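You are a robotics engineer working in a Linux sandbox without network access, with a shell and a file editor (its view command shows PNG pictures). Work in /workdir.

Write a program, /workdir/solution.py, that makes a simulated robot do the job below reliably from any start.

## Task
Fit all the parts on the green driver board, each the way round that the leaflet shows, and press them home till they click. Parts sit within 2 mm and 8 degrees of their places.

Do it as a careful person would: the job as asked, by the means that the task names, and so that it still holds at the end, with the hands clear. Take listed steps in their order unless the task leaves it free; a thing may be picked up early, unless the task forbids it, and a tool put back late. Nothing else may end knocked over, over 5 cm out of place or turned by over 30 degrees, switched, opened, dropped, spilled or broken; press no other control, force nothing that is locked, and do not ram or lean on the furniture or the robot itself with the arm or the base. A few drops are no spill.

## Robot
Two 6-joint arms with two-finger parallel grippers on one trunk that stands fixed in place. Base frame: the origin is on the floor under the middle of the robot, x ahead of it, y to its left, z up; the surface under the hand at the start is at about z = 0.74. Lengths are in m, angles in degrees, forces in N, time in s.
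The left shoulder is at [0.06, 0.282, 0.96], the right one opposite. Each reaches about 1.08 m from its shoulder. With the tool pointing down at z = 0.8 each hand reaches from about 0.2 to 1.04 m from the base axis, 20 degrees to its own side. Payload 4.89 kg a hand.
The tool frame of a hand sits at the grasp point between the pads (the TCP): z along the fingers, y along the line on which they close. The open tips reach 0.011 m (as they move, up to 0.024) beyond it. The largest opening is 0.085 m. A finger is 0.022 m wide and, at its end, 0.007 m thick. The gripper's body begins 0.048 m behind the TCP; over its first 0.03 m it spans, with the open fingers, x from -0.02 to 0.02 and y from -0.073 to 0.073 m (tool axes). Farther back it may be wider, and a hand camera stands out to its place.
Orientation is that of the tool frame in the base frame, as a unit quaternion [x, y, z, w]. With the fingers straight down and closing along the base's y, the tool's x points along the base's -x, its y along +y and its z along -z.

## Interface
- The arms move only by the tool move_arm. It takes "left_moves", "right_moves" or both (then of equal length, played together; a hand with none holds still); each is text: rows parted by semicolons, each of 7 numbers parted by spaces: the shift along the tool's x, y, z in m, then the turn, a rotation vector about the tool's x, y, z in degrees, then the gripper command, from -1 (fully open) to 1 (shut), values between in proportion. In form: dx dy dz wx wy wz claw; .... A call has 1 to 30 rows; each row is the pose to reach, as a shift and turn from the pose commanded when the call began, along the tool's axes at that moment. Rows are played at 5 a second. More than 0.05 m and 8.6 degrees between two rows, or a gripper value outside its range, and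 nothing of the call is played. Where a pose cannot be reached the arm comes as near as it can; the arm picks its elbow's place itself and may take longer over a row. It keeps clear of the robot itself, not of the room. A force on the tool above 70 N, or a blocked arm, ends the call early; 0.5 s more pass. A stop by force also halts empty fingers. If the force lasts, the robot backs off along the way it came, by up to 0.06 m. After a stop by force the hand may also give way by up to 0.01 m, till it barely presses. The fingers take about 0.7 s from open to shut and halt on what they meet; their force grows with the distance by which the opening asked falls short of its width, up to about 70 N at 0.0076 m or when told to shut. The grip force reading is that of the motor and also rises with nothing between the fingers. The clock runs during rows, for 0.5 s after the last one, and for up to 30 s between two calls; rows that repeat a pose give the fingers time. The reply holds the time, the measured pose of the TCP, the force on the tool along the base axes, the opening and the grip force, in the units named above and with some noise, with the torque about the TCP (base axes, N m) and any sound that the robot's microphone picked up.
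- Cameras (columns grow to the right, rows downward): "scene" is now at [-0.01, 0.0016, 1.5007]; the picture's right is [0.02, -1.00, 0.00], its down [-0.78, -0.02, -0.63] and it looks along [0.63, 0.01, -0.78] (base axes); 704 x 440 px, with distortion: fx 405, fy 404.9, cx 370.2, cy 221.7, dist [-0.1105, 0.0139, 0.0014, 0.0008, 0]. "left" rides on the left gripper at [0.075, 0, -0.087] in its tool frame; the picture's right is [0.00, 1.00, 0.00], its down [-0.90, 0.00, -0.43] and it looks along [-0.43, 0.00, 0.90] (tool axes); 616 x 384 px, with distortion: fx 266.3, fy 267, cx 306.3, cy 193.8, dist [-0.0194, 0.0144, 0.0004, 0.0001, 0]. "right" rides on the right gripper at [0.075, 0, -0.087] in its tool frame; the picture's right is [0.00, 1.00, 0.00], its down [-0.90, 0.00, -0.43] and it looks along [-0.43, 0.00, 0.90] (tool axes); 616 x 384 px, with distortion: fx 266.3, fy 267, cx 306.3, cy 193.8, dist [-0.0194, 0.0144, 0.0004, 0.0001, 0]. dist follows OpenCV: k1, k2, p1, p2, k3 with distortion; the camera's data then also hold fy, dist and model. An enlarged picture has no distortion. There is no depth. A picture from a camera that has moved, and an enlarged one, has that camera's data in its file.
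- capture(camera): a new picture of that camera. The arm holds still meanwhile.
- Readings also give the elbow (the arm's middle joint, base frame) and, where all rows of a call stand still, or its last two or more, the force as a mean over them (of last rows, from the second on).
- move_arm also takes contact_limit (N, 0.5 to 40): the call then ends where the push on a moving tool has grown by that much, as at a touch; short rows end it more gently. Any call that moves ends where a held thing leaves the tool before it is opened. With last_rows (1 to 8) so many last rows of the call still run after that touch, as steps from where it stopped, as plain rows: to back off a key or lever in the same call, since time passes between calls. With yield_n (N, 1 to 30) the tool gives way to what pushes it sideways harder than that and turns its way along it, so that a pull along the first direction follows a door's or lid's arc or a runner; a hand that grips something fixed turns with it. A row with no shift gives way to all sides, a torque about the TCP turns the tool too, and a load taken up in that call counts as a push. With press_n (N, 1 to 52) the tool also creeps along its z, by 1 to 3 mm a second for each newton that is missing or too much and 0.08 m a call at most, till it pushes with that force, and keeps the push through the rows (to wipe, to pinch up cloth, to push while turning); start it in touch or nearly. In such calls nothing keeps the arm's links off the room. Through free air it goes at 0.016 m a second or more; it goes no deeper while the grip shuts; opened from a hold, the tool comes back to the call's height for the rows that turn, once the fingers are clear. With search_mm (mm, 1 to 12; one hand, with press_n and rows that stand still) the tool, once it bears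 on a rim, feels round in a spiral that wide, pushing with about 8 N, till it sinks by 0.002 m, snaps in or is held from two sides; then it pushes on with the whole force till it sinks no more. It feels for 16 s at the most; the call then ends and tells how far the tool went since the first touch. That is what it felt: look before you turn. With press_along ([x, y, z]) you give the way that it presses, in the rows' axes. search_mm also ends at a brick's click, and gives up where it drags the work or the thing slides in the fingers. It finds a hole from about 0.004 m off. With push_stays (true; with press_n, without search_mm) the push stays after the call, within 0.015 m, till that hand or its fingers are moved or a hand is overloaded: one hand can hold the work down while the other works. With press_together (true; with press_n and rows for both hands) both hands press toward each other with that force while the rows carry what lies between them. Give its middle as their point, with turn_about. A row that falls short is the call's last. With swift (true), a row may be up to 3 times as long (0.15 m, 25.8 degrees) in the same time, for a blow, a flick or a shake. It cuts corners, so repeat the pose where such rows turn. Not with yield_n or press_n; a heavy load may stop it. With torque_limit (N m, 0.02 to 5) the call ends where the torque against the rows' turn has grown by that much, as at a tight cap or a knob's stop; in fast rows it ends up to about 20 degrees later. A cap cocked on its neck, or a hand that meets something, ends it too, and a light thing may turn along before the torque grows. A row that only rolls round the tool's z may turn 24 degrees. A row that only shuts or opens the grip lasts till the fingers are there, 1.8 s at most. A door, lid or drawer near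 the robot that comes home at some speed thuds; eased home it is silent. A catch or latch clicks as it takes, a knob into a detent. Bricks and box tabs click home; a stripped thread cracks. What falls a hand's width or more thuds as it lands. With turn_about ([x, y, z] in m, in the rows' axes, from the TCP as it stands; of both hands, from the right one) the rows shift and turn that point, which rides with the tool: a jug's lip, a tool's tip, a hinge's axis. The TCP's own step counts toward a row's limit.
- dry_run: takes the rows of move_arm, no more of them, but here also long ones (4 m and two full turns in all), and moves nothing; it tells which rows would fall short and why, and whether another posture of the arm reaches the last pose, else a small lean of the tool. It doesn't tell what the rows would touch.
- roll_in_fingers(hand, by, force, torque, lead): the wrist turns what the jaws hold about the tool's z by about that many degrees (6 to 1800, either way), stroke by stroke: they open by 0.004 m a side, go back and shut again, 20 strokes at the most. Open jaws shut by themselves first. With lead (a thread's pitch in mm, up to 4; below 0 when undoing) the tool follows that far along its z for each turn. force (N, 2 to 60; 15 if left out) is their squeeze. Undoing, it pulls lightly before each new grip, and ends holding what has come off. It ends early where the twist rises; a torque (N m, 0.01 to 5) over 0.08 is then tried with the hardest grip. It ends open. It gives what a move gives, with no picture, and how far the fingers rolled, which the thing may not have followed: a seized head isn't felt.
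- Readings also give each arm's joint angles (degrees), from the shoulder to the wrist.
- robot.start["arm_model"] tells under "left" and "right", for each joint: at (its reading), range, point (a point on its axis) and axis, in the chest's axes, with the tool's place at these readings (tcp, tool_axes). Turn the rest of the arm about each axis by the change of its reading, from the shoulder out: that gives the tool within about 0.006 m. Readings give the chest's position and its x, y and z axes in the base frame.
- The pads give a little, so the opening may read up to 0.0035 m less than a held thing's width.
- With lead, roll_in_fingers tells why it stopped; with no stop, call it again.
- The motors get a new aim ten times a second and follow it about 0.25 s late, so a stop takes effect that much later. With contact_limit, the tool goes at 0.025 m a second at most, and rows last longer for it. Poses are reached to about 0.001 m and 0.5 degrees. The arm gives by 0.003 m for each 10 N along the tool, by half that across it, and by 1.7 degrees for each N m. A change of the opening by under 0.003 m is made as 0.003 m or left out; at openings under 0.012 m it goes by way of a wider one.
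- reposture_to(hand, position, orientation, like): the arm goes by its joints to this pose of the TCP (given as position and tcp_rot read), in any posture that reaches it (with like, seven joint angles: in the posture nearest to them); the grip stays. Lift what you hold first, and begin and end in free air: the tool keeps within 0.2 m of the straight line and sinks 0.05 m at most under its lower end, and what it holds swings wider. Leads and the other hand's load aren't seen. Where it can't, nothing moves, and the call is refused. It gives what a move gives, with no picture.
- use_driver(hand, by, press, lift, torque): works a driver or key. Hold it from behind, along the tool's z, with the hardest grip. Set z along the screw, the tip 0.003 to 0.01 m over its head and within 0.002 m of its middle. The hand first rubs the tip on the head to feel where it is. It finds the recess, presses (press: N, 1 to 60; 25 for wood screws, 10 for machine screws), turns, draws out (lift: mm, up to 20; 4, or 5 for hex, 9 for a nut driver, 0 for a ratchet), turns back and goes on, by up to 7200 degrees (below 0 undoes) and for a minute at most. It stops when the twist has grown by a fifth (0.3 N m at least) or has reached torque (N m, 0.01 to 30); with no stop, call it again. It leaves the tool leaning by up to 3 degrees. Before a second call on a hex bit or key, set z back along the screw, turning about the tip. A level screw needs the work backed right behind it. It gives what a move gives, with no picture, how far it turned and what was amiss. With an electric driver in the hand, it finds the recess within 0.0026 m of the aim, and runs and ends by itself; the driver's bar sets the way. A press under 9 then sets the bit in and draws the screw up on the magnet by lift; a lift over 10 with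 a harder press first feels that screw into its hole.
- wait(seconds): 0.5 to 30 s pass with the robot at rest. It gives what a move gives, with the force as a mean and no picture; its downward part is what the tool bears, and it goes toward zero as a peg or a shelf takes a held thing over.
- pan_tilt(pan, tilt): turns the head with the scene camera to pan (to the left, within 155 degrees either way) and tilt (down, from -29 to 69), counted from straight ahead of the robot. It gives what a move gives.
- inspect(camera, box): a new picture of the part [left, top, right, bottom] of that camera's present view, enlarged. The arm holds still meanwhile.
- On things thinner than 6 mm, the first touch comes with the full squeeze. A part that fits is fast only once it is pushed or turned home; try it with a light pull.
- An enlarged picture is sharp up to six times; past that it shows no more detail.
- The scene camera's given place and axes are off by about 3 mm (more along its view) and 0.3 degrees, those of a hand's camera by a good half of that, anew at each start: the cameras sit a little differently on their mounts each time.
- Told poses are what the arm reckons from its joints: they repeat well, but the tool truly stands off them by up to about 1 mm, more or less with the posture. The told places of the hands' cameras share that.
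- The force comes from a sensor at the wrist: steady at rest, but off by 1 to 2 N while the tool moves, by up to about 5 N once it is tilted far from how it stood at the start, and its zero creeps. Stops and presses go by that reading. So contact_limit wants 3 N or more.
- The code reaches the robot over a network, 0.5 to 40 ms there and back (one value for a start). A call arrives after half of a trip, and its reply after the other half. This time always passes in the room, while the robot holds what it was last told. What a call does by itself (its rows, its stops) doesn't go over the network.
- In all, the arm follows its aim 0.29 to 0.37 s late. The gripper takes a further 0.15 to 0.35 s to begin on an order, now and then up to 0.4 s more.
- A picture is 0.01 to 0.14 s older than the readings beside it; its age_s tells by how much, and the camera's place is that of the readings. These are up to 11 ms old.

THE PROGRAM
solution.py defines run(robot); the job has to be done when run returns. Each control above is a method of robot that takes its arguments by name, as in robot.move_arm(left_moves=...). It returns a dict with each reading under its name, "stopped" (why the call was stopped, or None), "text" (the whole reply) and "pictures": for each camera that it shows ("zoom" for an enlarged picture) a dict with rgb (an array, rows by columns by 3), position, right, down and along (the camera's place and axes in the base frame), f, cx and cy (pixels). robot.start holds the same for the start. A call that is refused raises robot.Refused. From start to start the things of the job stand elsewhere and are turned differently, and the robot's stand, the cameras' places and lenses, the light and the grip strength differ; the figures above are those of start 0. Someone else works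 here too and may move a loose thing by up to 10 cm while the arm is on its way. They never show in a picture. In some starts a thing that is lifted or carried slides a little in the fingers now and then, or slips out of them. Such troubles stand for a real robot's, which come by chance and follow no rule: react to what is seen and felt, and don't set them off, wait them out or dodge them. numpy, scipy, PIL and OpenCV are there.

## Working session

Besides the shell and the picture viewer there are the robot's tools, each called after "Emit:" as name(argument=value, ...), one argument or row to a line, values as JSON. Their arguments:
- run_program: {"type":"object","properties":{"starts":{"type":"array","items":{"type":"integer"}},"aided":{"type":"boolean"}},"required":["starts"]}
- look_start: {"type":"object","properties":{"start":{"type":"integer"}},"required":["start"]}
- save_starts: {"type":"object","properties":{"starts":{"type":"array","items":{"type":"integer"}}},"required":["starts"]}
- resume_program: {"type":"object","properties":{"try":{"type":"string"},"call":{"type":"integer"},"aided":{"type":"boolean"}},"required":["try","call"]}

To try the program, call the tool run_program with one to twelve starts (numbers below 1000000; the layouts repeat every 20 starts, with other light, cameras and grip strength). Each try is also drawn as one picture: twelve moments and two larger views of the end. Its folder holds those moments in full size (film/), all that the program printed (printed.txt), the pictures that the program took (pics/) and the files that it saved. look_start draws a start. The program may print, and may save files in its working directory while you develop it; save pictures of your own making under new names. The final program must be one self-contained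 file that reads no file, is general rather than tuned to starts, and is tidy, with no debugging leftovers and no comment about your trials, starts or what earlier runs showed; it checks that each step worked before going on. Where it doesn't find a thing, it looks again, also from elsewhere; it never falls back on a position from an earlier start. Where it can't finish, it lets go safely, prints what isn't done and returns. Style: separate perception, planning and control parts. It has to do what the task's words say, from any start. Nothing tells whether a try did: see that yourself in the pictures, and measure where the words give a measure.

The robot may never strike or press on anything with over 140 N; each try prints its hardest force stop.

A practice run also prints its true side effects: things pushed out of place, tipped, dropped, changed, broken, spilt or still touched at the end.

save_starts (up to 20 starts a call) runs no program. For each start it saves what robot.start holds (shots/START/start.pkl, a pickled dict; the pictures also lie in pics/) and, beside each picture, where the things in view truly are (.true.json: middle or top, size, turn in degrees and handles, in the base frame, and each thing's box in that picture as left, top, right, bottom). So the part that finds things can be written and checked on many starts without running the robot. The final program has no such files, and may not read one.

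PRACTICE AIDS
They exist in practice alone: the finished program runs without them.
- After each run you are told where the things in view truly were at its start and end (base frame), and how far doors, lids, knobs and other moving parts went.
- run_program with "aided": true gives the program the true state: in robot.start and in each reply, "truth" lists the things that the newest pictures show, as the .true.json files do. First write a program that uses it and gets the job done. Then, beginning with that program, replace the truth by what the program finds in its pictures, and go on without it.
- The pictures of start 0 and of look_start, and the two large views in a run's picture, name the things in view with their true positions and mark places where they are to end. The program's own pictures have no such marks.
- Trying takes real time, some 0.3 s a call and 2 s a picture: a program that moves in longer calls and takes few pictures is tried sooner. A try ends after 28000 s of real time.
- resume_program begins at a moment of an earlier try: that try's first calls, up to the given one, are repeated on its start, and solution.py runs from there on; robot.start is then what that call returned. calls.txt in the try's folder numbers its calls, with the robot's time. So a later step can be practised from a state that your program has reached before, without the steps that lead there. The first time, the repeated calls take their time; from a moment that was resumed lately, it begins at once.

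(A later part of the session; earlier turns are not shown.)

```bash
cd /workdir; cut -c1-260 runs/010_start0/log.txt | head -150
```

```text
   3.0 board [658.8, 55.5, 741.7] d001 1.0
  11.2 things 13 [(5, -151.0, -34.0, 20), (3, 187.0, 27.0, 23), (1, 105.0, -241.0, 21), (2, -160.0, 35.0, 27), (2, -111.0, -176.0, 42), (2, -202.0, -158.0, 47), (4, 180.0, 88.0, 24), (6, -303.0, 47.0, 24), (2, -220.0, 111.0, 32), (3, 234.0, 106.0, 27), (3, 82.
  17.0 fix 0.92 [0.29, 1.18, 0.58] d003
  21.2   lower [-0.1, 0.0, 7.8] [-0.7, 0.0, 0.0] touch
  22.3 table left 739.8
  28.6 fix 0.64 [-0.41, -0.46, 1.35] d004
  30.2 fix 0.62 [-0.26, -0.48, 1.63] d005
  32.5 fix 0.65 [-0.28, -0.6, 2.02] d006
  36.8   lower [0.0, 0.0, 7.8] [-0.2, 0.1, 0.8] touch
  37.9 table right 739.8
  49.1 recognise controller q 0.63 at [502.3, 258.2, 755.4] off [1.5, 0.6, -1.6] up [0.0, 0.0, 1.0] d007 3.6
  49.1 PLAN controller CONTROLLER ('left', 'seat', 'w', 18, 'lean', 0.0, 0.0, 'cam', -0.0, 'up', [0.0, 0.0, 1.0], 'to', [617.0, 122.0, 770.0], 'cost', 0.3) 0.3
  56.1   confirm (([0.36, 0.18, -0.07], [0.0, 0.1, 0.1]), 0.77) d008
  58.9   lower [-0.12, 0.42, 0.02] [-0.2, 0.0, 0.4] 
  60.6   STOP left stopped in row 1 (left hand): the force on the tool passed its limit at 70 N (the readings are from after the stop); the commanded pose is now the measured one
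  60.6   reply {'stops so far': '1, the hardest at 70 N'}
  60.6   opening 0 0.0 59.9 [-3.0, 0.1, 4.0]
  62.1   STOP left stopped in row 1 (left hand): the force on the tool passed its limit at 70 N (the readings are from after the stop); the commanded pose is now the measured one
  62.1   reply {'stops so far': '2, the hardest at 70 N'}
  62.1   opening 30 26.8 2.1 [-0.4, 0.2, -0.4]
  63.1   reply {'stops so far': '2, the hardest at 70 N'}
  64.7   reply {'stops so far': '2, the hardest at 70 N'}
  68.0   reply {'stops so far': '2, the hardest at 70 N'}
  68.0 recognise controller q 0.47 at [493.4, 256.3, 753.9] off [-7.3, -1.3, -3.1] up [0.27, -0.14, 0.95] d009 3.5
  68.0 PLAN controller CONTROLLER ('left', 'seat', 'w', 18, 'lean', 18.0, 0.0, 'cam', -0.3, 'up', [0.0, 0.0, 1.0], 'to', [617.0, 122.0, 770.0], 'cost', 0.41) 0.1
  75.6   reply {'stops so far': '2, the hardest at 70 N'}
  75.6   confirm (([-1.12, -0.11, -0.04], [0.1, -0.3, 1.1]), 0.71) d010
  78.4   reply {'stops so far': '2, the hardest at 70 N'}
  78.4   lower [-0.69, 0.05, 0.7] [-0.3, -0.2, -0.2] 
  80.0   reply {'stops so far': '2, the hardest at 70 N'}
  80.0   opening 0 0.0 59.6 [-4.2, 0.2, 5.8]
  81.9   reply {'stops so far': '2, the hardest at 70 N'}
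  81.9   opening 30 30.1 0.1 [-1.2, -0.4, -0.7]
  82.9   reply {'stops so far': '2, the hardest at 70 N'}
  84.7   reply {'stops so far': '2, the hardest at 70 N'}
  88.0   reply {'stops so far': '2, the hardest at 70 N'}
  88.0 recognise controller q 0.51 at [493.5, 256.7, 754.3] off [-7.3, -0.9, -2.7] up [0.28, -0.11, 0.95] d011 3.4
  88.0 PLAN controller CONTROLLER ('left', 'seat', 'w', 18, 'lean', 17.0, 0.0, 'cam', -0.3, 'up', [0.0, 0.0, 1.0], 'to', [617.0, 122.0, 770.0], 'cost', 0.41) 0.1
  95.5   reply {'stops so far': '2, the hardest at 70 N'}
  95.5   confirm (([-1.3, -0.3, -0.05], [-0.0, -0.3, 1.0]), 0.66) d012
  98.2   reply {'stops so far': '2, the hardest at 70 N'}
  98.2   lower [-0.56, 0.3, 0.37] [-0.3, 0.4, 0.2] 
  99.9   reply {'stops so far': '2, the hardest at 70 N'}
  99.9   opening 0 0.0 60.2 [-3.9, -0.5, 5.6]
 101.8   reply {'stops so far': '2, the hardest at 70 N'}
 101.8   opening 30 30.1 0.1 [-0.2, -0.2, -0.4]
 102.8   reply {'stops so far': '2, the hardest at 70 N'}
 104.5   reply {'stops so far': '2, the hardest at 70 N'}
 107.9   reply {'stops so far': '2, the hardest at 70 N'}
 107.9 recognise controller q 0.51 at [493.1, 257.0, 754.0] off [-7.6, -0.6, -3.0] up [0.27, -0.11, 0.96] d013 3.2
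 107.9 PLAN controller CONTROLLER ('left', 'seat', 'w', 18, 'lean', 17.0, 0.0, 'cam', -0.3, 'up', [0.0, 0.0, 1.0], 'to', [617.0, 122.0, 770.0], 'cost', 0.4) 0.1
 115.2   reply {'stops so far': '2, the hardest at 70 N'}
 115.2   confirm (([-1.09, -0.21, -0.04], [0.0, -0.3, 1.0]), 0.68) d014
 117.9   reply {'stops so far': '2, the hardest at 70 N'}
 117.9   lower [-0.06, -0.49, -0.34] [-0.7, -0.1, 0.3] 
 119.4   reply {'stops so far': '2, the hardest at 70 N'}
 119.4   opening 0 0.0 59.3 [-3.7, -2.2, 6.1]
 121.2   reply {'stops so far': '2, the hardest at 70 N'}
 121.2   opening 30 30.1 0.1 [-0.9, -0.2, -0.2]
 122.3   reply {'stops so far': '2, the hardest at 70 N'}
 124.0   reply {'stops so far': '2, the hardest at 70 N'}
 127.4   reply {'stops so far': '2, the hardest at 70 N'}
 127.4 recognise controller q 0.49 at [493.5, 258.4, 753.6] off [-7.3, 0.8, -3.4] up [0.34, -0.26, 0.91] d015 2.9
 127.4 PLAN controller CONTROLLER ('right', 'seat', 'w', 18, 'lean', 25.0, 0.0, 'cam', -0.3, 'up', [0.0, 0.0, 1.0], 'to', [617.0, 122.0, 770.0], 'cost', 0.83) 0.1
 134.1   reply {'stops so far': '2, the hardest at 70 N'}
 135.2   reply {'stops so far': '2, the hardest at 70 N'}
 140.3   reply {'stops so far': '2, the hardest at 70 N'}
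 140.3   confirm (([0.65, -0.37, -0.09], [-0.1, 0.1, 0.3]), 0.65) d016
 143.0   reply {'stops so far': '2, the hardest at 70 N'}
 143.0   lower [0.01, 0.31, 0.67] [0.9, 0.2, -0.7] 
 145.0   STOP right stopped in row 1 (right hand): the held thing left the tool; the commanded pose is now the measured one
 145.0   reply {'stops so far': '2, the hardest at 70 N'}
 145.0   opening 0 0.0 56.3 [0.7, 0.2, 0.4]
 146.5   reply {'stops so far': '2, the hardest at 70 N'}
 146.5   opening 30 30.1 0.2 [1.5, 0.3, -0.8]
 147.5   reply {'stops so far': '2, the hardest at 70 N'}
 152.6   reply {'stops so far': '2, the hardest at 70 N'}
 153.6   reply {'stops so far': '2, the hardest at 70 N'}
 156.1   reply {'stops so far': '2, the hardest at 70 N'}
 159.5   reply {'stops so far': '2, the hardest at 70 N'}
 159.5 recognise controller q 0.53 at [493.5, 257.4, 752.9] off [-7.2, -0.2, -4.1] up [0.32, -0.28, 0.9] d017 3.0
 159.5 PLAN controller CONTROLLER ('right', 'seat', 'w', 18, 'lean', 25.0, 0.0, 'cam', -0.3, 'up', [0.0, 0.0, 1.0], 'to', [617.0, 122.0, 770.0], 'cost', 0.83) 0.1
 166.4   reply {'stops so far': '2, the hardest at 70 N'}
 171.7   reply {'stops so far': '2, the hardest at 70 N'}
 172.8   reply {'stops so far': '2, the hardest at 70 N'}
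 172.8   confirm (([0.94, -0.13, -0.07], [0.0, 0.1, 0.2]), 0.69) d018
 175.5   reply {'stops so far': '2, the hardest at 70 N'}
 175.5   lower [0.21, -0.43, -0.25] [1.3, 0.3, -0.9] 
 176.8   reply {'stops so far': '2, the hardest at 70 N'}
 176.8   opening 0 18.0 69.2 [0.9, 0.7, -0.7]
 182.5   reply {'stops so far': '2, the hardest at 70 N'}
 182.5   in hand ([1.4, -0.48, 0.26], [-0.1, 1.9, -0.1]) 0.57 d019
 182.5   board ([1.16, -1.65, -0.54], [0.0, 0.0, -0.1]) 0.83 d020
 183.7   reply {'stops so far': '2, the hardest at 70 N'}
 184.8   reply {'stops so far': '2, the hardest at 70 N'}
 186.1   reply {'stops so far': '2, the hardest at 70 N'}
 186.1   lower [0.0, 0.13, 6.48] [0.6, 0.3, 0.4] touch
 186.1    lowered 6.48 [0.   0.13 6.48] [0.6 0.3 0.4] stopped in row 4 (right hand): the force on the tool changed by as much as was asked; the commanded pose now lies on the row's line, as far along as the tool got
 188.3   reply {'stops so far': '2, the hardest at 70 N'}
 188.3    press 10 [0.   0.23 6.28] [-1.8 -1.7 10.1] 18.0 {'stopped': None, 'stops so far': '2, the hardest at 70 N'}
 190.6   reply {'stops so far': '2, the hardest at 70 N'}
 190.6    press 20 [-0.1   0.83  5.88] [-4.  -2.9 19.8] 18.0 {'stopped': None, 'stops so far': '2, the hardest at 70 N'}
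 192.8   reply {'heard': 'snap', 'stops so far': '2, the hardest at 70 N'}
 192.8    press 30 [0.2  1.33 1.48] [-6.3 -3.9 29.6] 18.0 {'stopped': None, 'heard': 'snap', 'stops so far': '2, the hardest at 70 N'}
 195.1   reply {'stops so far': '2, the hardest at 70 N'}
 195.1    press 40 [0.3  1.23 1.28] [-9.4 -7.  39.7] 18.0 {'stopped': None, 'stops so far': '2, the hardest at 70 N'}
 197.3   reply {'stops so far': '2, the hardest at 70 N'}
 197.3    press 50 [0.4  1.13 0.98] [-12.9  -9.9  51.5] 18.0 {'stopped': None, 'stops so far': '2, the hardest at 70 N'}
 199.4   reply {'stops so far': '2, the hardest at 70 N'}
 199.4   opening 24 23.9 0.1 [0.4, 0.4, -0.1]
 200.5   reply {'stops so far': '2, the hardest at 70 N'}
 203.4   reply {'stops so far': '2, the hardest at 70 N'}
 206.7   reply {'stops so far': '2, the hardest at 70 N'}
 206.7 recognise driver q 0.76 at [766.1, -179.7, 755.7] off [1.5, -1.0, -1.3] up [0.96, -0.01, -0.27] d021 1.1
 206.7 PLAN driver BASE ('right', 'table', 'w', 20.6, 'lean', 36.0, 58.0, 'cam', -0.6, 'up', [0.21, 0.0, 0.98], 'to', [444.0, -158.0, 741.0], 'cost', 4.15) 0.6
 213.8   reply {'stops so far': '2, the hardest at 70 N'}
 213.8   confirm (([-0.12, -0.72, -0.1], [-0.0, -0.3, 0.4]), 0.87) d022
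 216.6   reply {'stops so far': '2, the hardest at 70 N'}
 216.6   lower [0.19, 0.42, 0.25] [1.5, 1.2, 0.4] 
 218.0   reply {'stops so far': '2, the hardest at 70 N'}
 218.0   opening 0 20.9 69.4 [1.3, 1.2, 0.4]
 222.3   reply {'stops so far': '2, the hardest at 70 N'}
 222.3   in hand ([1.08, -0.28, 0.46], [-0.1, -0.9, -0.0]) 0.61 d023
 224.5   reply {'stops so far': '2, the hardest at 70 N'}
 224.5   lower [0.48, 0.17, 1.92] [-1.0, -2.0, 0.3] touch
 226.2   reply {'stops so far': '2, the hardest at 70 N'}
 226.2   opening 26.6 26.5 0.0 [-1.0, -2.2, -0.2]
 227.3   reply {'stops so far': '2, the hardest at 70 N'}
 227.3 PLAN driver BASE ('right', 'seat', 'w', 8.8, 'lean', 0.0, 0.0, 'cam', -0.0, 'up', [0.0, 0.0, 1.0], 'to', [668.0, 46.0, 770.0], 'cost', 0.47) 0.1
 231.7   reply {'stops so far': '2, the hardest at 70 N'}
 231.7   confirm (([-0.1, -3.08, -0.02], [0.0, -0.1, -0.3]), 0.67) d024
 234.4   reply {'stops so far': '2, the hardest at 70 N'}
 234.4   lower [-0.47, -0.38, 0.36] [-0.1, 0.0, -0.9] 
 235.8   reply {'stops so far': '2, the hardest at 70 N'}
 235.8   opening 0 8.8 69.6 [0.2, -0.1, -0.4]
 239.1   reply {'stops so far': '2, the hardest at 70 N'}
 239.1   in hand ([-0.03, 0.08, -0.06], [-0.0, -0.2, 0.0]) 0.46 d025
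 239.1   board ([1.14, 1.29, -1.09], [0.0, 0.0, -0.2]) 0.71 d026
 240.4   reply {'stops so far': '2, the hardest at 70 N'}
 241.4   reply {'stops so far': '2, the hardest at 70 N'}
 242.9   reply {'stops so far': '2, the hardest at 70 N'}
 242.9   lower [0.06, -0.24, 5.64] [0.7, -0.4, -1.0] touch
 242.9    lowered 5.64 [ 0.06 -0.24  5.64] [ 0.7 -0.4 -1. ] stopped in row 5 (right hand): the force on the tool changed by as much as was asked; the commanded pose now lies on the row's line, as far along as the tool got
 245.1   reply {'stops so far': '2, the hardest at 70 N'}
 245.1    press 10 [ 0.16 -0.04  5.14] [-3.5 -5.2 11.5] 8.8 {'stopped': None, 'stops so far': '2, the hardest at 70 N'}
 247.4   reply {'stops so far': '2, the hardest at 70 N'}
 247.4    press 20 [ 0.16 -0.04  5.14] [-5.4 -6.6 19.6] 8.8 {'stopped': None, 'stops so far': '2, the hardest at 70 N'}
 249.7   reply {'stops so far': '2, the hardest at 70 N'}
 249.7    press 30 [0.06 0.16 5.04] [-8.4 -8.2 29.4] 8.8 {'stopped': None, 'stops so far': '2, the hardest at 70 N'}
 251.9   reply {'stops so far': '2, the hardest at 70 N'}
```

View /workdir/runs/010_start0/film.png

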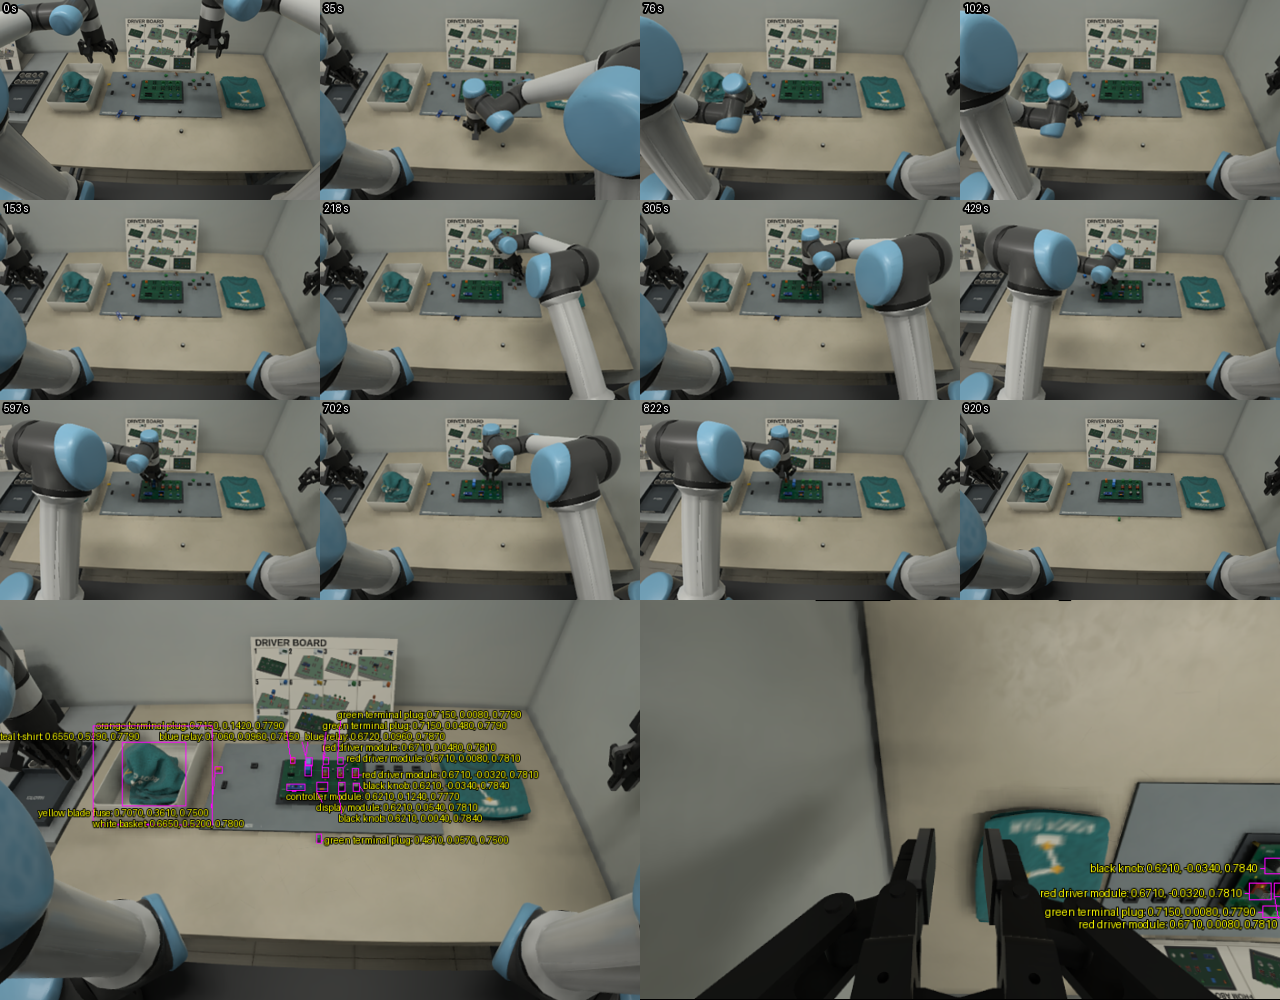

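```bash
cd /workdir; f() { grep -v "reply {'stops so far': '[^']*'}$" $1 | sed -e "s/'stops so far': '[^']*'//; s/'stopped': None,\? \?//; s/stopped in row.*asked.*/TOUCH/; s/{}//" | cut -c1-190; }; f runs/010_start0/log.txt | awk '$1>250' | grep -v "reply {" | head -230
```

```text
 251.9    press 40 [-0.04  0.26  4.94] [-11.1 -10.1  39.8] 8.8 
 254.2    press 50 [ 0.46  0.06 -3.26] [-10.3 -11.2  49.8] 9.2 {'heard': 'snap', }
 256.2   opening 14.8 14.4 0.1 [0.0, 0.0, -0.4]
 262.8 recognise driver q 0.65 at [794.1, -24.4, 756.0] off [-0.3, 2.7, -1.0] up [0.96, 0.0, -0.29] d027 1.1
 262.8 PLAN driver SHOULDER ('right', 'table', 'w', 20.6, 'lean', 32.0, 63.0, 'cam', -0.5, 'up', [0.21, 0.0, 0.98], 'to', [445.0, -156.0, 741.0], 'cost', 4.16) 0.2
 272.1   confirm (([0.22, -0.29, -0.11], [0.1, -0.0, 0.3]), 0.87) d028
 274.8   lower [0.21, 0.34, -0.04] [2.1, 0.6, -0.3] 
 276.3   opening 0 20.9 69.9 [2.1, 0.8, -0.4]
 281.0   in hand ([1.2, -0.25, 0.54], [-0.0, -0.9, -0.0]) 0.56 d029
 283.0   lower [-0.45, -0.34, 2.29] [-1.5, -2.5, 0.1] touch
 284.3   opening 26.6 26.5 0.0 [-1.1, -2.4, -0.4]
 285.3 PLAN driver SHOULDER ('right', 'seat', 'w', 8.8, 'lean', 0.0, 0.0, 'cam', -0.0, 'up', [0.0, 0.0, 1.0], 'to', [669.0, 7.0, 770.0], 'cost', 0.44) 0.1
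 290.0   confirm (([0.06, -1.87, -0.03], [0.0, -0.0, -0.3]), 0.67) d030
 292.7   lower [-0.24, -0.41, -0.14] [0.2, 0.1, -0.2] 
 294.1   opening 0 8.8 69.5 [0.5, -0.1, 0.1]
 297.4   in hand ([-0.24, 0.14, 0.05], [-0.0, -0.3, 0.1]) 0.5 d031
 297.4   board ([0.47, 0.18, -1.02], [0.0, -0.0, 0.2]) 0.67 d032
 301.0   lower [0.11, -0.12, 5.96] [0.8, 0.1, -0.2] touch
 301.0    lowered 5.96 [ 0.11 -0.12  5.96] [ 0.8  0.1 -0.2] TOUCH
 303.2    press 10 [0.11 0.08 5.86] [-2.7 -4.2 10. ] 8.8 
 305.5    press 20 [0.01 0.08 5.86] [-5.4 -5.9 20.5] 8.8 
 307.7    press 30 [0.01 0.08 5.76] [-7.8 -7.2 30.7] 8.8 
 310.0    press 40 [-0.09  0.08  5.66] [-10.8  -6.8  40.3] 8.8 
 312.2    press 50 [ 0.31  0.08 -2.64] [-10.5  -8.   49.6] 8.8 {'heard': 'snap', }
 314.3   opening 14.8 14.4 0.1 [0.1, -0.1, -0.4]
 320.9 recognise driver q 0.8 at [685.7, -128.2, 756.0] off [-0.2, 3.0, -1.0] up [0.96, 0.01, -0.28] d033 1.1
 320.9 PLAN driver ELBOW ('right', 'table', 'w', 20.6, 'lean', 31.0, 63.0, 'cam', -0.5, 'up', [0.21, 0.0, 0.98], 'to', [446.0, -156.0, 741.0], 'cost', 4.45) 0.2
 324.1   confirm (([-0.09, -0.52, -0.11], [0.1, -0.0, 0.2]), 0.88) d034
 326.8   lower [0.01, 0.12, 0.18] [1.9, 0.9, -0.2] 
 328.1   opening 0 20.9 70.0 [1.8, 1.0, -0.1]
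 332.6   in hand ([0.88, -0.34, 0.49], [-0.1, -0.7, -0.0]) 0.58 d035
 334.5   lower [0.29, -0.12, 2.19] [-0.8, -2.2, 0.1] touch
 335.5   opening 26.6 26.5 0.1 [-1.0, -2.1, 0.0]
 336.6 PLAN driver ELBOW ('right', 'seat', 'w', 8.8, 'lean', 0.0, 0.0, 'cam', -0.0, 'up', [0.0, 0.0, 1.0], 'to', [669.0, -33.0, 770.0], 'cost', 0.42) 0.1
 341.0   confirm (([-0.22, -2.48, -0.03], [0.1, -0.0, -0.1]), 0.66) d036
 343.7   lower [-0.37, -0.04, -0.24] [0.0, 0.1, -0.4] 
 345.2   opening 0 9.2 69.9 [0.1, 0.1, -0.4]
 348.3   in hand ([-0.07, 0.35, 0.12], [-0.0, -0.8, 0.1]) 0.5 d037
 348.3   board ([0.01, 0.2, -0.75], [0.0, -0.0, -0.1]) 0.65 d038
 352.0   lower [0.67, 0.19, 6.24] [0.0, -0.1, 0.7] touch
 352.0    lowered 6.24 [0.67 0.19 6.24] [ 0.  -0.1  0.7] TOUCH
 354.3    press 10 [0.67 0.29 6.14] [-2.2 -1.4  8.2] 8.8 
 356.5    press 20 [0.67 0.19 6.14] [-3.  -2.4 20.3] 8.8 
 358.8    press 30 [0.67 0.19 6.04] [-6.1 -4.  30.7] 8.8 
 361.0    press 40 [0.67 0.19 5.74] [-11.   -5.6  39.6] 8.8 
 363.3    press 50 [ 0.67  0.19 -2.96] [-12.9  -6.5  48.5] 8.8 {'heard': 'snap', }
 366.0   opening 14.8 14.4 0.0 [0.2, -0.3, 0.1]
 378.7 recognise display q 0.64 at [484.9, 167.0, 745.9] off [1.9, 0.8, -3.1] up [-0.01, -0.05, 1.0] d039 2.4
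 378.7 PLAN display DISPLAY ('left', 'seat', 'w', 27.9, 'lean', 3.0, 0.0, 'cam', 0.0, 'up', [0.0, 0.0, 1.0], 'to', [620.0, 54.0, 770.0], 'cost', 0.46) 0.3
 384.7   confirm (([0.19, 0.43, -0.11], [-0.1, 0.2, 0.3]), 0.6) d040
 387.5   lower [-0.28, 0.44, 0.51] [-0.3, 0.6, -0.4] 
 388.9   opening 0 28.1 70.1 [-0.3, 0.5, 0.7]
 391.6   in hand ([-0.18, 0.27, 0.09], [-0.2, -2.4, 0.3]) 0.57 d041
 391.6   board ([0.12, 0.5, -0.58], [-0.0, 0.0, 0.3]) 0.77 d042
 395.3   lower [-0.28, -1.0, 5.89] [-0.5, 1.0, -0.1] touch
 395.3    lowered 5.89 [-0.28 -1.    5.89] [-0.5  1.  -0.1] TOUCH
 397.6    press 10 [-0.18 -0.7   5.29] [-2.9  1.7  9.4] 28.1 
 399.8    press 20 [-0.08 -0.6   5.19] [-4.7  2.6 18.3] 28.1 
 402.1    press 30 [ 0.02 -0.6   5.09] [-7.1  4.8 29.2] 28.1 
 404.3    press 40 [ 0.12 -0.2   3.89] [-10.9   5.7  39.2] 28.1 
 406.6    press 50 [ 0.22 -0.3   3.79] [-12.6   6.6  49.6] 28.1 
 408.7   opening 33.9 33.7 0.0 [-0.3, 0.1, 0.4]
 415.3 recognise relay q 0.69 at [697.2, 218.3, 756.4] off [3.5, 2.7, -0.6] up [1.0, -0.0, -0.01] d043 2.8
 415.3 PLAN relay RELAYS, far ('left', 'table', 'w', 19, 'lean', 30.0, 60.0, 'cam', -0.5, 'up', [0.0, 0.0, 1.0], 'to', [447.0, 196.0, 740.0], 'cost', 1.81) 0.4
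 426.1   confirm (([-1.16, -0.66, -0.14], [-0.2, -0.0, 0.4]), 0.89) d044
 428.9   lower [-0.32, -0.37, 0.15] [-0.1, 0.0, 0.5] 
 430.1   opening 0 18.7 69.4 [-0.1, 0.3, 1.2]
 434.4   in hand ([-0.81, -0.09, -0.0], [0.0, 1.7, -0.0]) 0.42 d045
 436.5   lower [0.21, 0.47, 2.25] [-1.8, -0.1, -1.2] touch
 438.2   opening 25 24.5 0.1 [-1.5, -0.2, -1.5]
 439.3 PLAN relay RELAYS, far ('left', 'seat', 'w', 15.6, 'lean', 0.0, 0.0, 'cam', -0.0, 'up', [0.0, 0.0, 1.0], 'to', [710.0, 96.0, 770.0], 'cost', 0.42) 0.2
 454.5   confirm (([0.01, -1.77, -0.1], [0.0, 0.1, 0.1]), 0.9) d046
 457.2   lower [-0.22, 0.09, 0.63] [0.1, 0.5, -0.3] 
 458.7   opening 0 15.7 69.3 [-0.2, 0.4, -0.1]
 460.5   STOP left stopped in row 7 (left hand): the held thing left the tool; the commanded pose is now the measured one
 460.5   travel failed left ([-142.85, 53.38, 10.3], [0.1, 0.3, -0.4]) [14.6, 25.2, 0.0, 109.4, 134.1, 90.0, -165.7]  [10.0, -340.0]
chest position: [-0.0002, 0.0, 0.9599]
chest axes: [[1.0, 0.0, 0.0001], [0.0, 1.0, -0.0001], [-0.0001, 0.0001, 1.0]]
head pan, tilt: [1.3, 51.1]
stops so far: 2, the hardest at 70 N
stopped in row 7 (left hand): the held thing left the tool; the commanded pose is now the measured one
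 467.2 recognise relay q 0.69 at [771.0, 280.5, 756.2] off [0.6, 5.5, -0.8] up [1.0, -0.0, -0.03] d047 3.0
 467.2 PLAN relay RELAYS, far ('left', 'table', 'w', 19, 'lean', 2.0, 0.0, 'cam', 0.0, 'up', [1.0, 0.0, 0.0], 'to', [441.0, 277.0, 748.0], 'cost', 0.77) 0.3
 472.9   confirm (([0.04, 0.04, -0.06], [-0.3, -0.2, -0.1]), 0.92) d048
 475.6   lower [-0.93, 0.28, -0.63] [-0.6, 0.2, 0.1] 
 477.1   opening 0 18.7 69.6 [-0.5, -0.1, 0.4]
 480.4   in hand ([-0.17, 0.38, 0.4], [0.0, -1.5, 0.1]) 0.79 d049
 482.4   lower [0.17, -0.61, 2.18] [-1.0, 0.0, -0.4] touch
 484.1   opening 25 25.6 0.0 [-0.7, -0.1, -0.9]
 485.2 PLAN relay RELAYS, far ('left', 'table', 'w', 19, 'lean', 40.0, 50.0, 'cam', -0.6, 'up', [0.0, 0.0, 1.0], 'to', [447.0, 266.0, 740.0], 'cost', 1.6) 0.2
 493.8   confirm (([-1.65, -0.02, -0.0], [-0.1, -0.1, -0.1]), 0.99) d050
 496.5   lower [-0.3, -0.7, 0.13] [-0.2, -0.1, -0.9] 
 498.0   opening 0 18.7 69.5 [0.1, 0.6, -0.5]
 502.3   in hand ([-0.7, 0.05, -0.09], [0.0, 0.9, 0.0]) 0.42 d051
 504.4   lower [-0.41, 0.25, 1.75] [-1.3, -0.8, -1.1] touch
 505.6   opening 25 24.5 0.0 [-1.6, -0.8, -1.2]
 506.7 PLAN relay RELAYS, far ('left', 'seat', 'w', 15.6, 'lean', 0.0, 0.0, 'cam', 0.0, 'up', [0.0, 0.0, 1.0], 'to', [710.0, 96.0, 770.0], 'cost', 0.47) 0.2
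 511.6   confirm (([0.14, -0.12, -0.09], [0.0, -0.1, -0.2]), 0.9) d052
 514.3   lower [-0.32, -0.03, -0.27] [-0.8, 0.1, -1.0] 
 515.8   opening 0 15.7 70.1 [-1.0, 0.1, -0.8]
 519.3   in hand ([-0.11, -0.13, 0.31], [-0.0, -1.2, 0.0]) 0.57 d053
 519.3   board ([0.03, 0.08, -0.27], [-0.0, -0.0, -0.1]) 0.83 d054
 523.1   lower [0.45, -0.44, 5.68] [0.2, 0.5, -1.0] touch
 523.1    lowered 5.68 [ 0.45 -0.44  5.68] [ 0.2  0.5 -1. ] TOUCH
 525.4    press 10 [ 0.65 -0.54  5.08] [-2.4 -0.8  9.3] 15.7 
 527.6    press 20 [ 0.65 -0.54  5.08] [-5.4 -0.2 19.2] 15.7 
 529.9    press 30 [ 0.65 -0.64  4.98] [-8.3  0.6 29.8] 15.7 
 532.1    press 40 [ 0.55 -0.74  4.88] [-11.5   1.7  40.3] 15.7 
 534.4    press 50 [ 0.55 -0.74  4.88] [-14.8   3.3  50.7] 15.7 
 536.5   opening 21.6 22.0 0.1 [-0.2, 0.5, -0.5]
 547.3 things 7 [(5, -151.0, -36.0, 21), (2, -129.0, -192.0, 27), (4, 181.0, 86.0, 23), (6, -303.0, 45.0, 23), (4, 268.0, 149.0, 24), (4, 23.0, 123.0, 28), (1, 113.0, -313.0, 21)] d055
 555.7 recognise relay q 0.62 at [469.1, 185.4, 751.9] off [-0.5, -0.7, 3.1] up [-0.03, -0.07, 1.0] d056 2.5
 555.7 PLAN relay RELAYS, near ('left', 'seat', 'w', 15.6, 'lean', 4.0, 0.0, 'cam', 0.1, 'up', [0.0, 0.0, 1.0], 'to', [670.0, 96.0, 770.0], 'cost', 0.37) 0.2
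 572.7   confirm (([0.15, -1.21, -0.05], [0.1, 0.0, 1.4]), 0.69) d057
 575.4   lower [0.43, 0.14, -0.14] [-0.2, -0.2, -0.8] 
 576.9   opening 0 15.7 69.6 [-0.4, 0.1, -1.0]
 579.7   in hand ([-0.19, 0.08, 0.15], [0.0, -0.6, -0.0]) 0.48 d058
 579.7   board ([-0.47, -1.48, -0.39], [0.0, -0.0, 0.2]) 0.54 d059
 583.4   lower [1.14, 0.82, 5.68] [-1.5, 3.3, -0.4] touch
 583.4    lowered 5.68 [1.14 0.82 5.68] [-1.5  3.3 -0.4] TOUCH
 585.6    press 10 [1.14 0.82 5.38] [-1.7  7.4  9.9] 15.7 
 587.9    press 20 [1.14 0.82 5.38] [-4.4  8.5 20.6] 15.7 
 590.1    press 30 [1.04 0.92 5.18] [-7.2  9.9 31.1] 15.7 
 592.4    press 40 [1.04 0.72 5.08] [-9.5 10.9 39.8] 15.7 
 594.6    press 50 [0.94 0.62 5.08] [-12.3  11.5  50.2] 15.7 
 596.7   opening 21.6 22.0 0.1 [-0.5, -0.6, -0.8]
 606.7 recognise fuse q 0.65 at [706.5, 360.8, 751.5] off [-1.1, 1.9, -5.3] up [0.02, 1.0, 0.08] d060 0.4
 606.7 PLAN fuse FUSE None 0.3
 617.5 recognise green plug q 0.67 at [749.4, -125.4, 754.5] off [1.9, -0.5, -2.3] up [-0.0, 1.0, -0.04] d061 0.8
 617.5 PLAN green plug BASE ('right', 'table', 'w', 15, 'lean', 37.0, 55.0, 'cam', -0.6, 'up', [0.0, 0.0, 1.0], 'to', [446.0, -155.0, 740.0], 'cost', 1.86) 0.5
 623.7   confirm (([0.47, 0.68, -0.03], [-0.3, 0.2, 0.1]), 0.86) d062
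 626.5   lower [-0.54, 0.06, 0.2] [0.3, -1.0, -1.0] 
 627.9   opening 0 15.1 69.7 [0.5, -1.3, -0.6]
 632.5   in hand ([0.35, 0.52, -0.01], [0.0, -3.7, 0.1]) 0.53 d063
 634.6   lower [0.46, 0.8, 2.19] [3.6, 1.8, 0.2] touch
 636.2   opening 21 20.9 0.0 [3.3, 1.4, 0.0]
 637.3 PLAN green plug BASE ('right', 'seat', 'w', 15, 'lean', 0.0, 0.0, 'cam', -0.0, 'up', [0.0, 0.0, 1.0], 'to', [713.0, 47.0, 770.0], 'cost', 0.54) 0.1
 640.3   confirm (([-0.16, -0.38, 0.0], [-0.1, 0.0, 0.0]), 0.86) d064
 643.0   lower [-0.62, 0.47, -0.42] [0.8, 0.2, -0.4] 
 644.5   opening 0 15.1 69.4 [0.4, 0.2, -0.1]
 648.8   in hand ([0.42, 0.02, 0.25], [-0.0, -0.7, 0.0]) 0.59 d065
 648.8   board ([1.12, 0.19, -0.78], [0.0, -0.0, -0.2]) 0.6 d066
 652.8   lower [0.04, -0.07, 3.64] [1.0, 0.3, 0.1] touch
 652.8    lowered 3.64 [ 0.04 -0.07  3.64] [1.  0.3 0.1] TOUCH
 655.1    press 10 [-0.06  0.13  0.04] [-2.3 -1.1  9.5] 15.100000000000001 {'heard': 'snap', }
 657.3    press 20 [-0.06  0.13 -0.06] [-5.6 -3.3 21.1] 15.100000000000001 
 659.6    press 30 [ 0.04  0.23 -0.06] [-7.6 -4.6 28.7] 15.100000000000001 
 661.8    press 40 [ 0.14  0.23 -0.06] [-10.4  -6.6  40.4] 15.100000000000001 
 664.1    press 50 [ 0.14  0.33 -0.06] [-13.   -7.5  49.9] 15.100000000000001 
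 666.2   opening 21 20.9 0.0 [0.3, 0.4, -0.7]
 673.1 recognise green plug q 0.66 at [816.2, -214.4, 754.6] off [5.8, -2.8, -2.2] up [0.0, 1.0, -0.0] d067 0.8
 673.1 PLAN green plug SHOULDER ('right', 'table', 'w', 15, 'lean', 50.0, 40.0, 'cam', 0.8, 'up', [0.0, 0.0, 1.0], 'to', [447.0, -154.0, 740.0], 'cost', 1.73) 0.3
 677.6   confirm (([0.03, -0.39, 0.02], [-0.2, -0.2, 0.3]), 0.88) d068
 680.4   lower [0.32, -0.27, 0.15] [4.0, 1.5, -1.4] 
 681.8   opening 0 15.1 70.3 [3.8, 1.6, -0.7]
 686.1   in hand ([-0.11, 0.2, -0.14], [0.0, 1.3, 0.0]) 0.62 d069
 687.8   lower [0.41, 0.01, 3.5] [-1.7, -0.7, 1.5] touch
 689.1   opening 21 20.9 0.0 [-1.5, -0.6, 0.6]
 690.1 PLAN green plug SHOULDER ('right', 'seat', 'w', 15, 'lean', 0.0, 0.0, 'cam', 0.0, 'up', [0.0, 0.0, 1.0], 'to', [714.0, 7.0, 770.0], 'cost', 0.45) 0.1
 692.3   confirm (([-2.04, 0.97, 0.07], [-0.1, -0.1, -0.1]), 0.83) d070
 695.1   lower [0.38, -0.17, -0.13] [0.4, 0.4, -0.7] 
 696.3   opening 0 15.1 69.7 [0.4, 0.0, -0.2]
 699.8   in hand ([1.7, 0.02, 0.58], [-0.0, 0.9, 0.0]) 0.64 d071
 699.8   board ([-1.08, 0.18, -0.53], [0.0, -0.0, -0.0]) 0.77 d072
 703.3   lower [1.34, -0.13, 7.4] [1.8, 0.3, 0.1] touch
 703.3    lowered 7.4 [ 1.34 -0.13  7.4 ] [1.8 0.3 0.1] TOUCH
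 705.5    press 10 [ 1.54 -0.13  6.6 ] [-1.4 -1.4 10.1] 15.100000000000001 
 707.8    press 20 [1.34 0.27 2.  ] [-5.4 -2.9 19.9] 15.100000000000001 {'heard': 'snap', }
 710.0    press 30 [1.34 0.27 1.9 ] [-8.  -4.8 29.7] 15.100000000000001 
 712.3    press 40 [1.74 0.17 1.1 ] [-7.9 -5.6 39.1] 15.100000000000001 
 714.6    press 50 [ 2.04  0.27 -1.1 ] [-11.3  -7.6  50.6] 15.100000000000001 
 716.6   opening 21 20.9 0.1 [0.3, 0.3, -0.9]
 733.4 recognise green plug q 0.61 at [787.4, 34.3, 754.6] off [3.0, 1.6, -2.2] up [-0.0, 1.0, -0.06] d073 0.8
 733.4 PLAN green plug ELBOW ('left', 'table', 'w', 15, 'lean', 33.0, 60.0, 'cam', -0.5, 'up', [0.0, 0.0, 1.0], 'to', [446.0, 56.0, 740.0], 'cost', 2.54) 0.3
 737.0   confirm (([-0.2, 0.61, -0.03], [0.5, 0.3, 0.3]), 0.84) d074
 739.7   lower [0.76, -0.03, 0.93] [-0.8, -0.8, -0.8] 
 741.2   opening 0 15.1 69.7 [-0.6, -1.2, -0.9]
 745.8   STOP left stopped in row 21 (left hand): the held thing left the tool; the commanded pose is now the measured one
 745.8   travel failed left ([0.01, 1.31, -1.44], [0.3, -0.2, -0.2]) [46.2, 51.8, 0.0, 78.3, 78.6, 127.2, -25.5] ol's z of: [150.0, -200.0]
chest position: [-0.0, 0.0, 0.96]
chest axes: [[1.0, 0.0, 0.0001], [0.0, 1.0, 0.0], [-0.0001, 0.0, 1.0]]
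head pan, tilt: [1.3, 51.1]
stops so far: 2, the hardest at 70 N
stopped in row 21 (left hand): the held thing left the tool; the commanded pose is now the measured one
 757.3 things 5 [(5, -152.0, -35.0, 20), (1, 101.0, -137.0, 18), (6, -304.0, 45.0, 23), (4, -2.0, -181.0, 24), (1, 112.0, -311.0, 21)] d075
 767.0 recognise green plug q 0.7 at [480.8, 57.2, 749.6] off [0.7, -1.3, 0.8] up [-0.02, 0.02, -1.0] d076 0.7
 767.0 PLAN green plug ELBOW None 0.2
 773.3 recognise orange plug q 0.65 at [627.1, 207.2, 754.4] off [0.2, 0.1, -2.4] up [1.0, 0.02, -0.02] d077 0.7
 773.3 PLAN orange plug 6 V IN ('left', 'table', 'w', 12, 'lean', 31.0, 60.0, 'cam', -0.5, 'up', [0.0, 0.0, 1.0], 'to', [447.0, 196.0, 740.0], 'cost', 2.41) 0.4
 778.1   confirm (([-1.0, -1.67, -0.09], [-0.2, -0.0, 0.3]), 0.8) d078
 780.9   lower [0.3, -0.29, 0.04] [0.2, -0.3, -0.7] 
 782.1   opening 0 12.1 69.8 [0.4, -0.5, -0.9]
 786.6   in hand ([-1.03, 0.22, 0.01], [0.0, 0.7, 0.0]) 0.54 d079
 788.3   lower [0.41, 0.02, 4.17] [-0.9, -0.5, -1.7] touch
 790.0   opening 18 18.4 0.0 [-1.3, -0.9, -1.9]
 791.1 PLAN orange plug 6 V IN ('left', 'seat', 'w', 10, 'lean', 0.0, 0.0, 'cam', -0.0, 'up', [0.0, 0.0, 1.0], 'to', [714.0, 141.0, 770.0], 'cost', 0.56) 0.1
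 805.8   confirm (([0.23, -2.69, 0.01], [0.1, 0.0, 0.3]), 0.9) d080
 808.5   lower [-0.9, -0.38, -0.29] [-0.1, -0.1, -0.4] 
 810.0   opening 0 10.1 69.6 [-0.3, 0.1, -0.8]
 818.6   in hand ([-0.14, 0.05, -0.05], [0.0, 2.5, -0.0]) 0.6 d081
 818.6   board ([1.08, 0.85, 0.0], [0.0, 0.0, 0.2]) 0.48 d082
 822.2   lower [-0.33, -0.11, 4.85] [-1.1, -0.2, -1.1] touch
 822.2    lowered 4.85 [-0.33 -0.11  4.85] [-1.1 -0.2 -1.1] TOUCH
 824.5    press 10 [-0.33 -0.01  3.85] [-7.2  1.  10.5] 10.1 
 826.7    press 20 [-0.13 -0.21  2.35] [-9.   1.8 19.8] 10.1 
 829.0    press 30 [-0.23 -0.11 -0.35] [-8.5  2.8 29.2] 10.1 {'heard': 'snap', }
 831.2    press 40 [-0.13 -0.11 -0.35] [-11.4   3.5  39.5] 10.1 
 833.5    press 50 [-0.03 -0.21 -0.35] [-13.7   4.3  50.1] 10.1 
 835.4   opening 16 15.7 0.1 [0.0, 0.1, -0.3]
 848.4 recognise knob q 0.78 at [346.9, -56.1, 748.3] off [-2.7, -0.3, -0.5] up [-0.01, 0.01, 1.0] d083 0.3
 848.4 PLAN knob SPEED ('right', 'seat', 'w', 17, 'lean', 1.0, 0.0, 'cam', -0.0, 'up', [0.0, 0.0, 1.0], 'to', [621.0, 4.0, 777.0], 'cost', 0.43) 0.9
 851.3   confirm (([-0.01, -0.03, 0.0], [-0.3, -0.0, 0.0]), 0.84) d084
 854.1   lower [0.4, 0.55, -0.5] [0.2, 0.4, -1.0] 
 855.5   opening 0 16.7 70.1 [0.0, 0.2, -1.3]
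 858.8   in hand ([-0.03, 0.37, 0.23], [0.1, -0.6, 0.0]) 0.59 d085
 858.8   board ([-0.7, -0.11, -1.1], [-0.0, 0.0, -0.4]) 0.55 d086
 862.8   lower [0.59, -0.8, 2.88] [0.0, -0.7, -1.0] touch
 862.8    lowered 2.88 [ 0.59 -0.8   2.88] [ 0.  -0.7 -1. ] TOUCH
 865.1    press 10 [ 0.69 -0.8   1.88] [-2.9 -4.9 10.4] 16.7 
 867.3    press 20 [ 0.79 -0.8   1.68] [-5.3 -6.2 19.1] 16.7 
 869.6    press 30 [ 0.69 -0.6   0.88] [-8.3 -7.6 30. ] 16.7 {'heard': 'snap', }
 871.8    press 40 [ 0.89 -0.3  -0.32] [-10.5  -6.8  39.5] 16.7 
 874.1    press 50 [ 0.89  1.   -8.72] [-14.3  -7.8  50. ] 16.400000000000002 
 876.2   opening 23 22.9 0.1 [-0.3, 0.4, -0.7]
 883.6 recognise knob q 0.8 at [528.3, -43.4, 756.0] off [3.9, 1.8, -0.8] up [0.01, 0.0, 1.0] d087 0.3
 883.6 PLAN knob TRIM ('right', 'seat', 'w', 17, 'lean', 0.0, 0.0, 'cam', -0.0, 'up', [0.0, 0.0, 1.0], 'to', [620.0, -34.0, 777.0], 'cost', 0.25) 0.4
 889.3   confirm (([0.04, -0.28, 0.03], [0.0, 0.1, -0.0]), 0.8) d088
 892.0   lower [0.31, 0.41, 0.52] [-0.2, 0.5, -1.2] 
 893.5   opening 0 16.7 69.4 [-0.2, 0.2, -0.7]
 895.8   in hand ([-0.12, 0.54, 0.15], [0.1, -1.0, 0.0]) 0.59 d089
```

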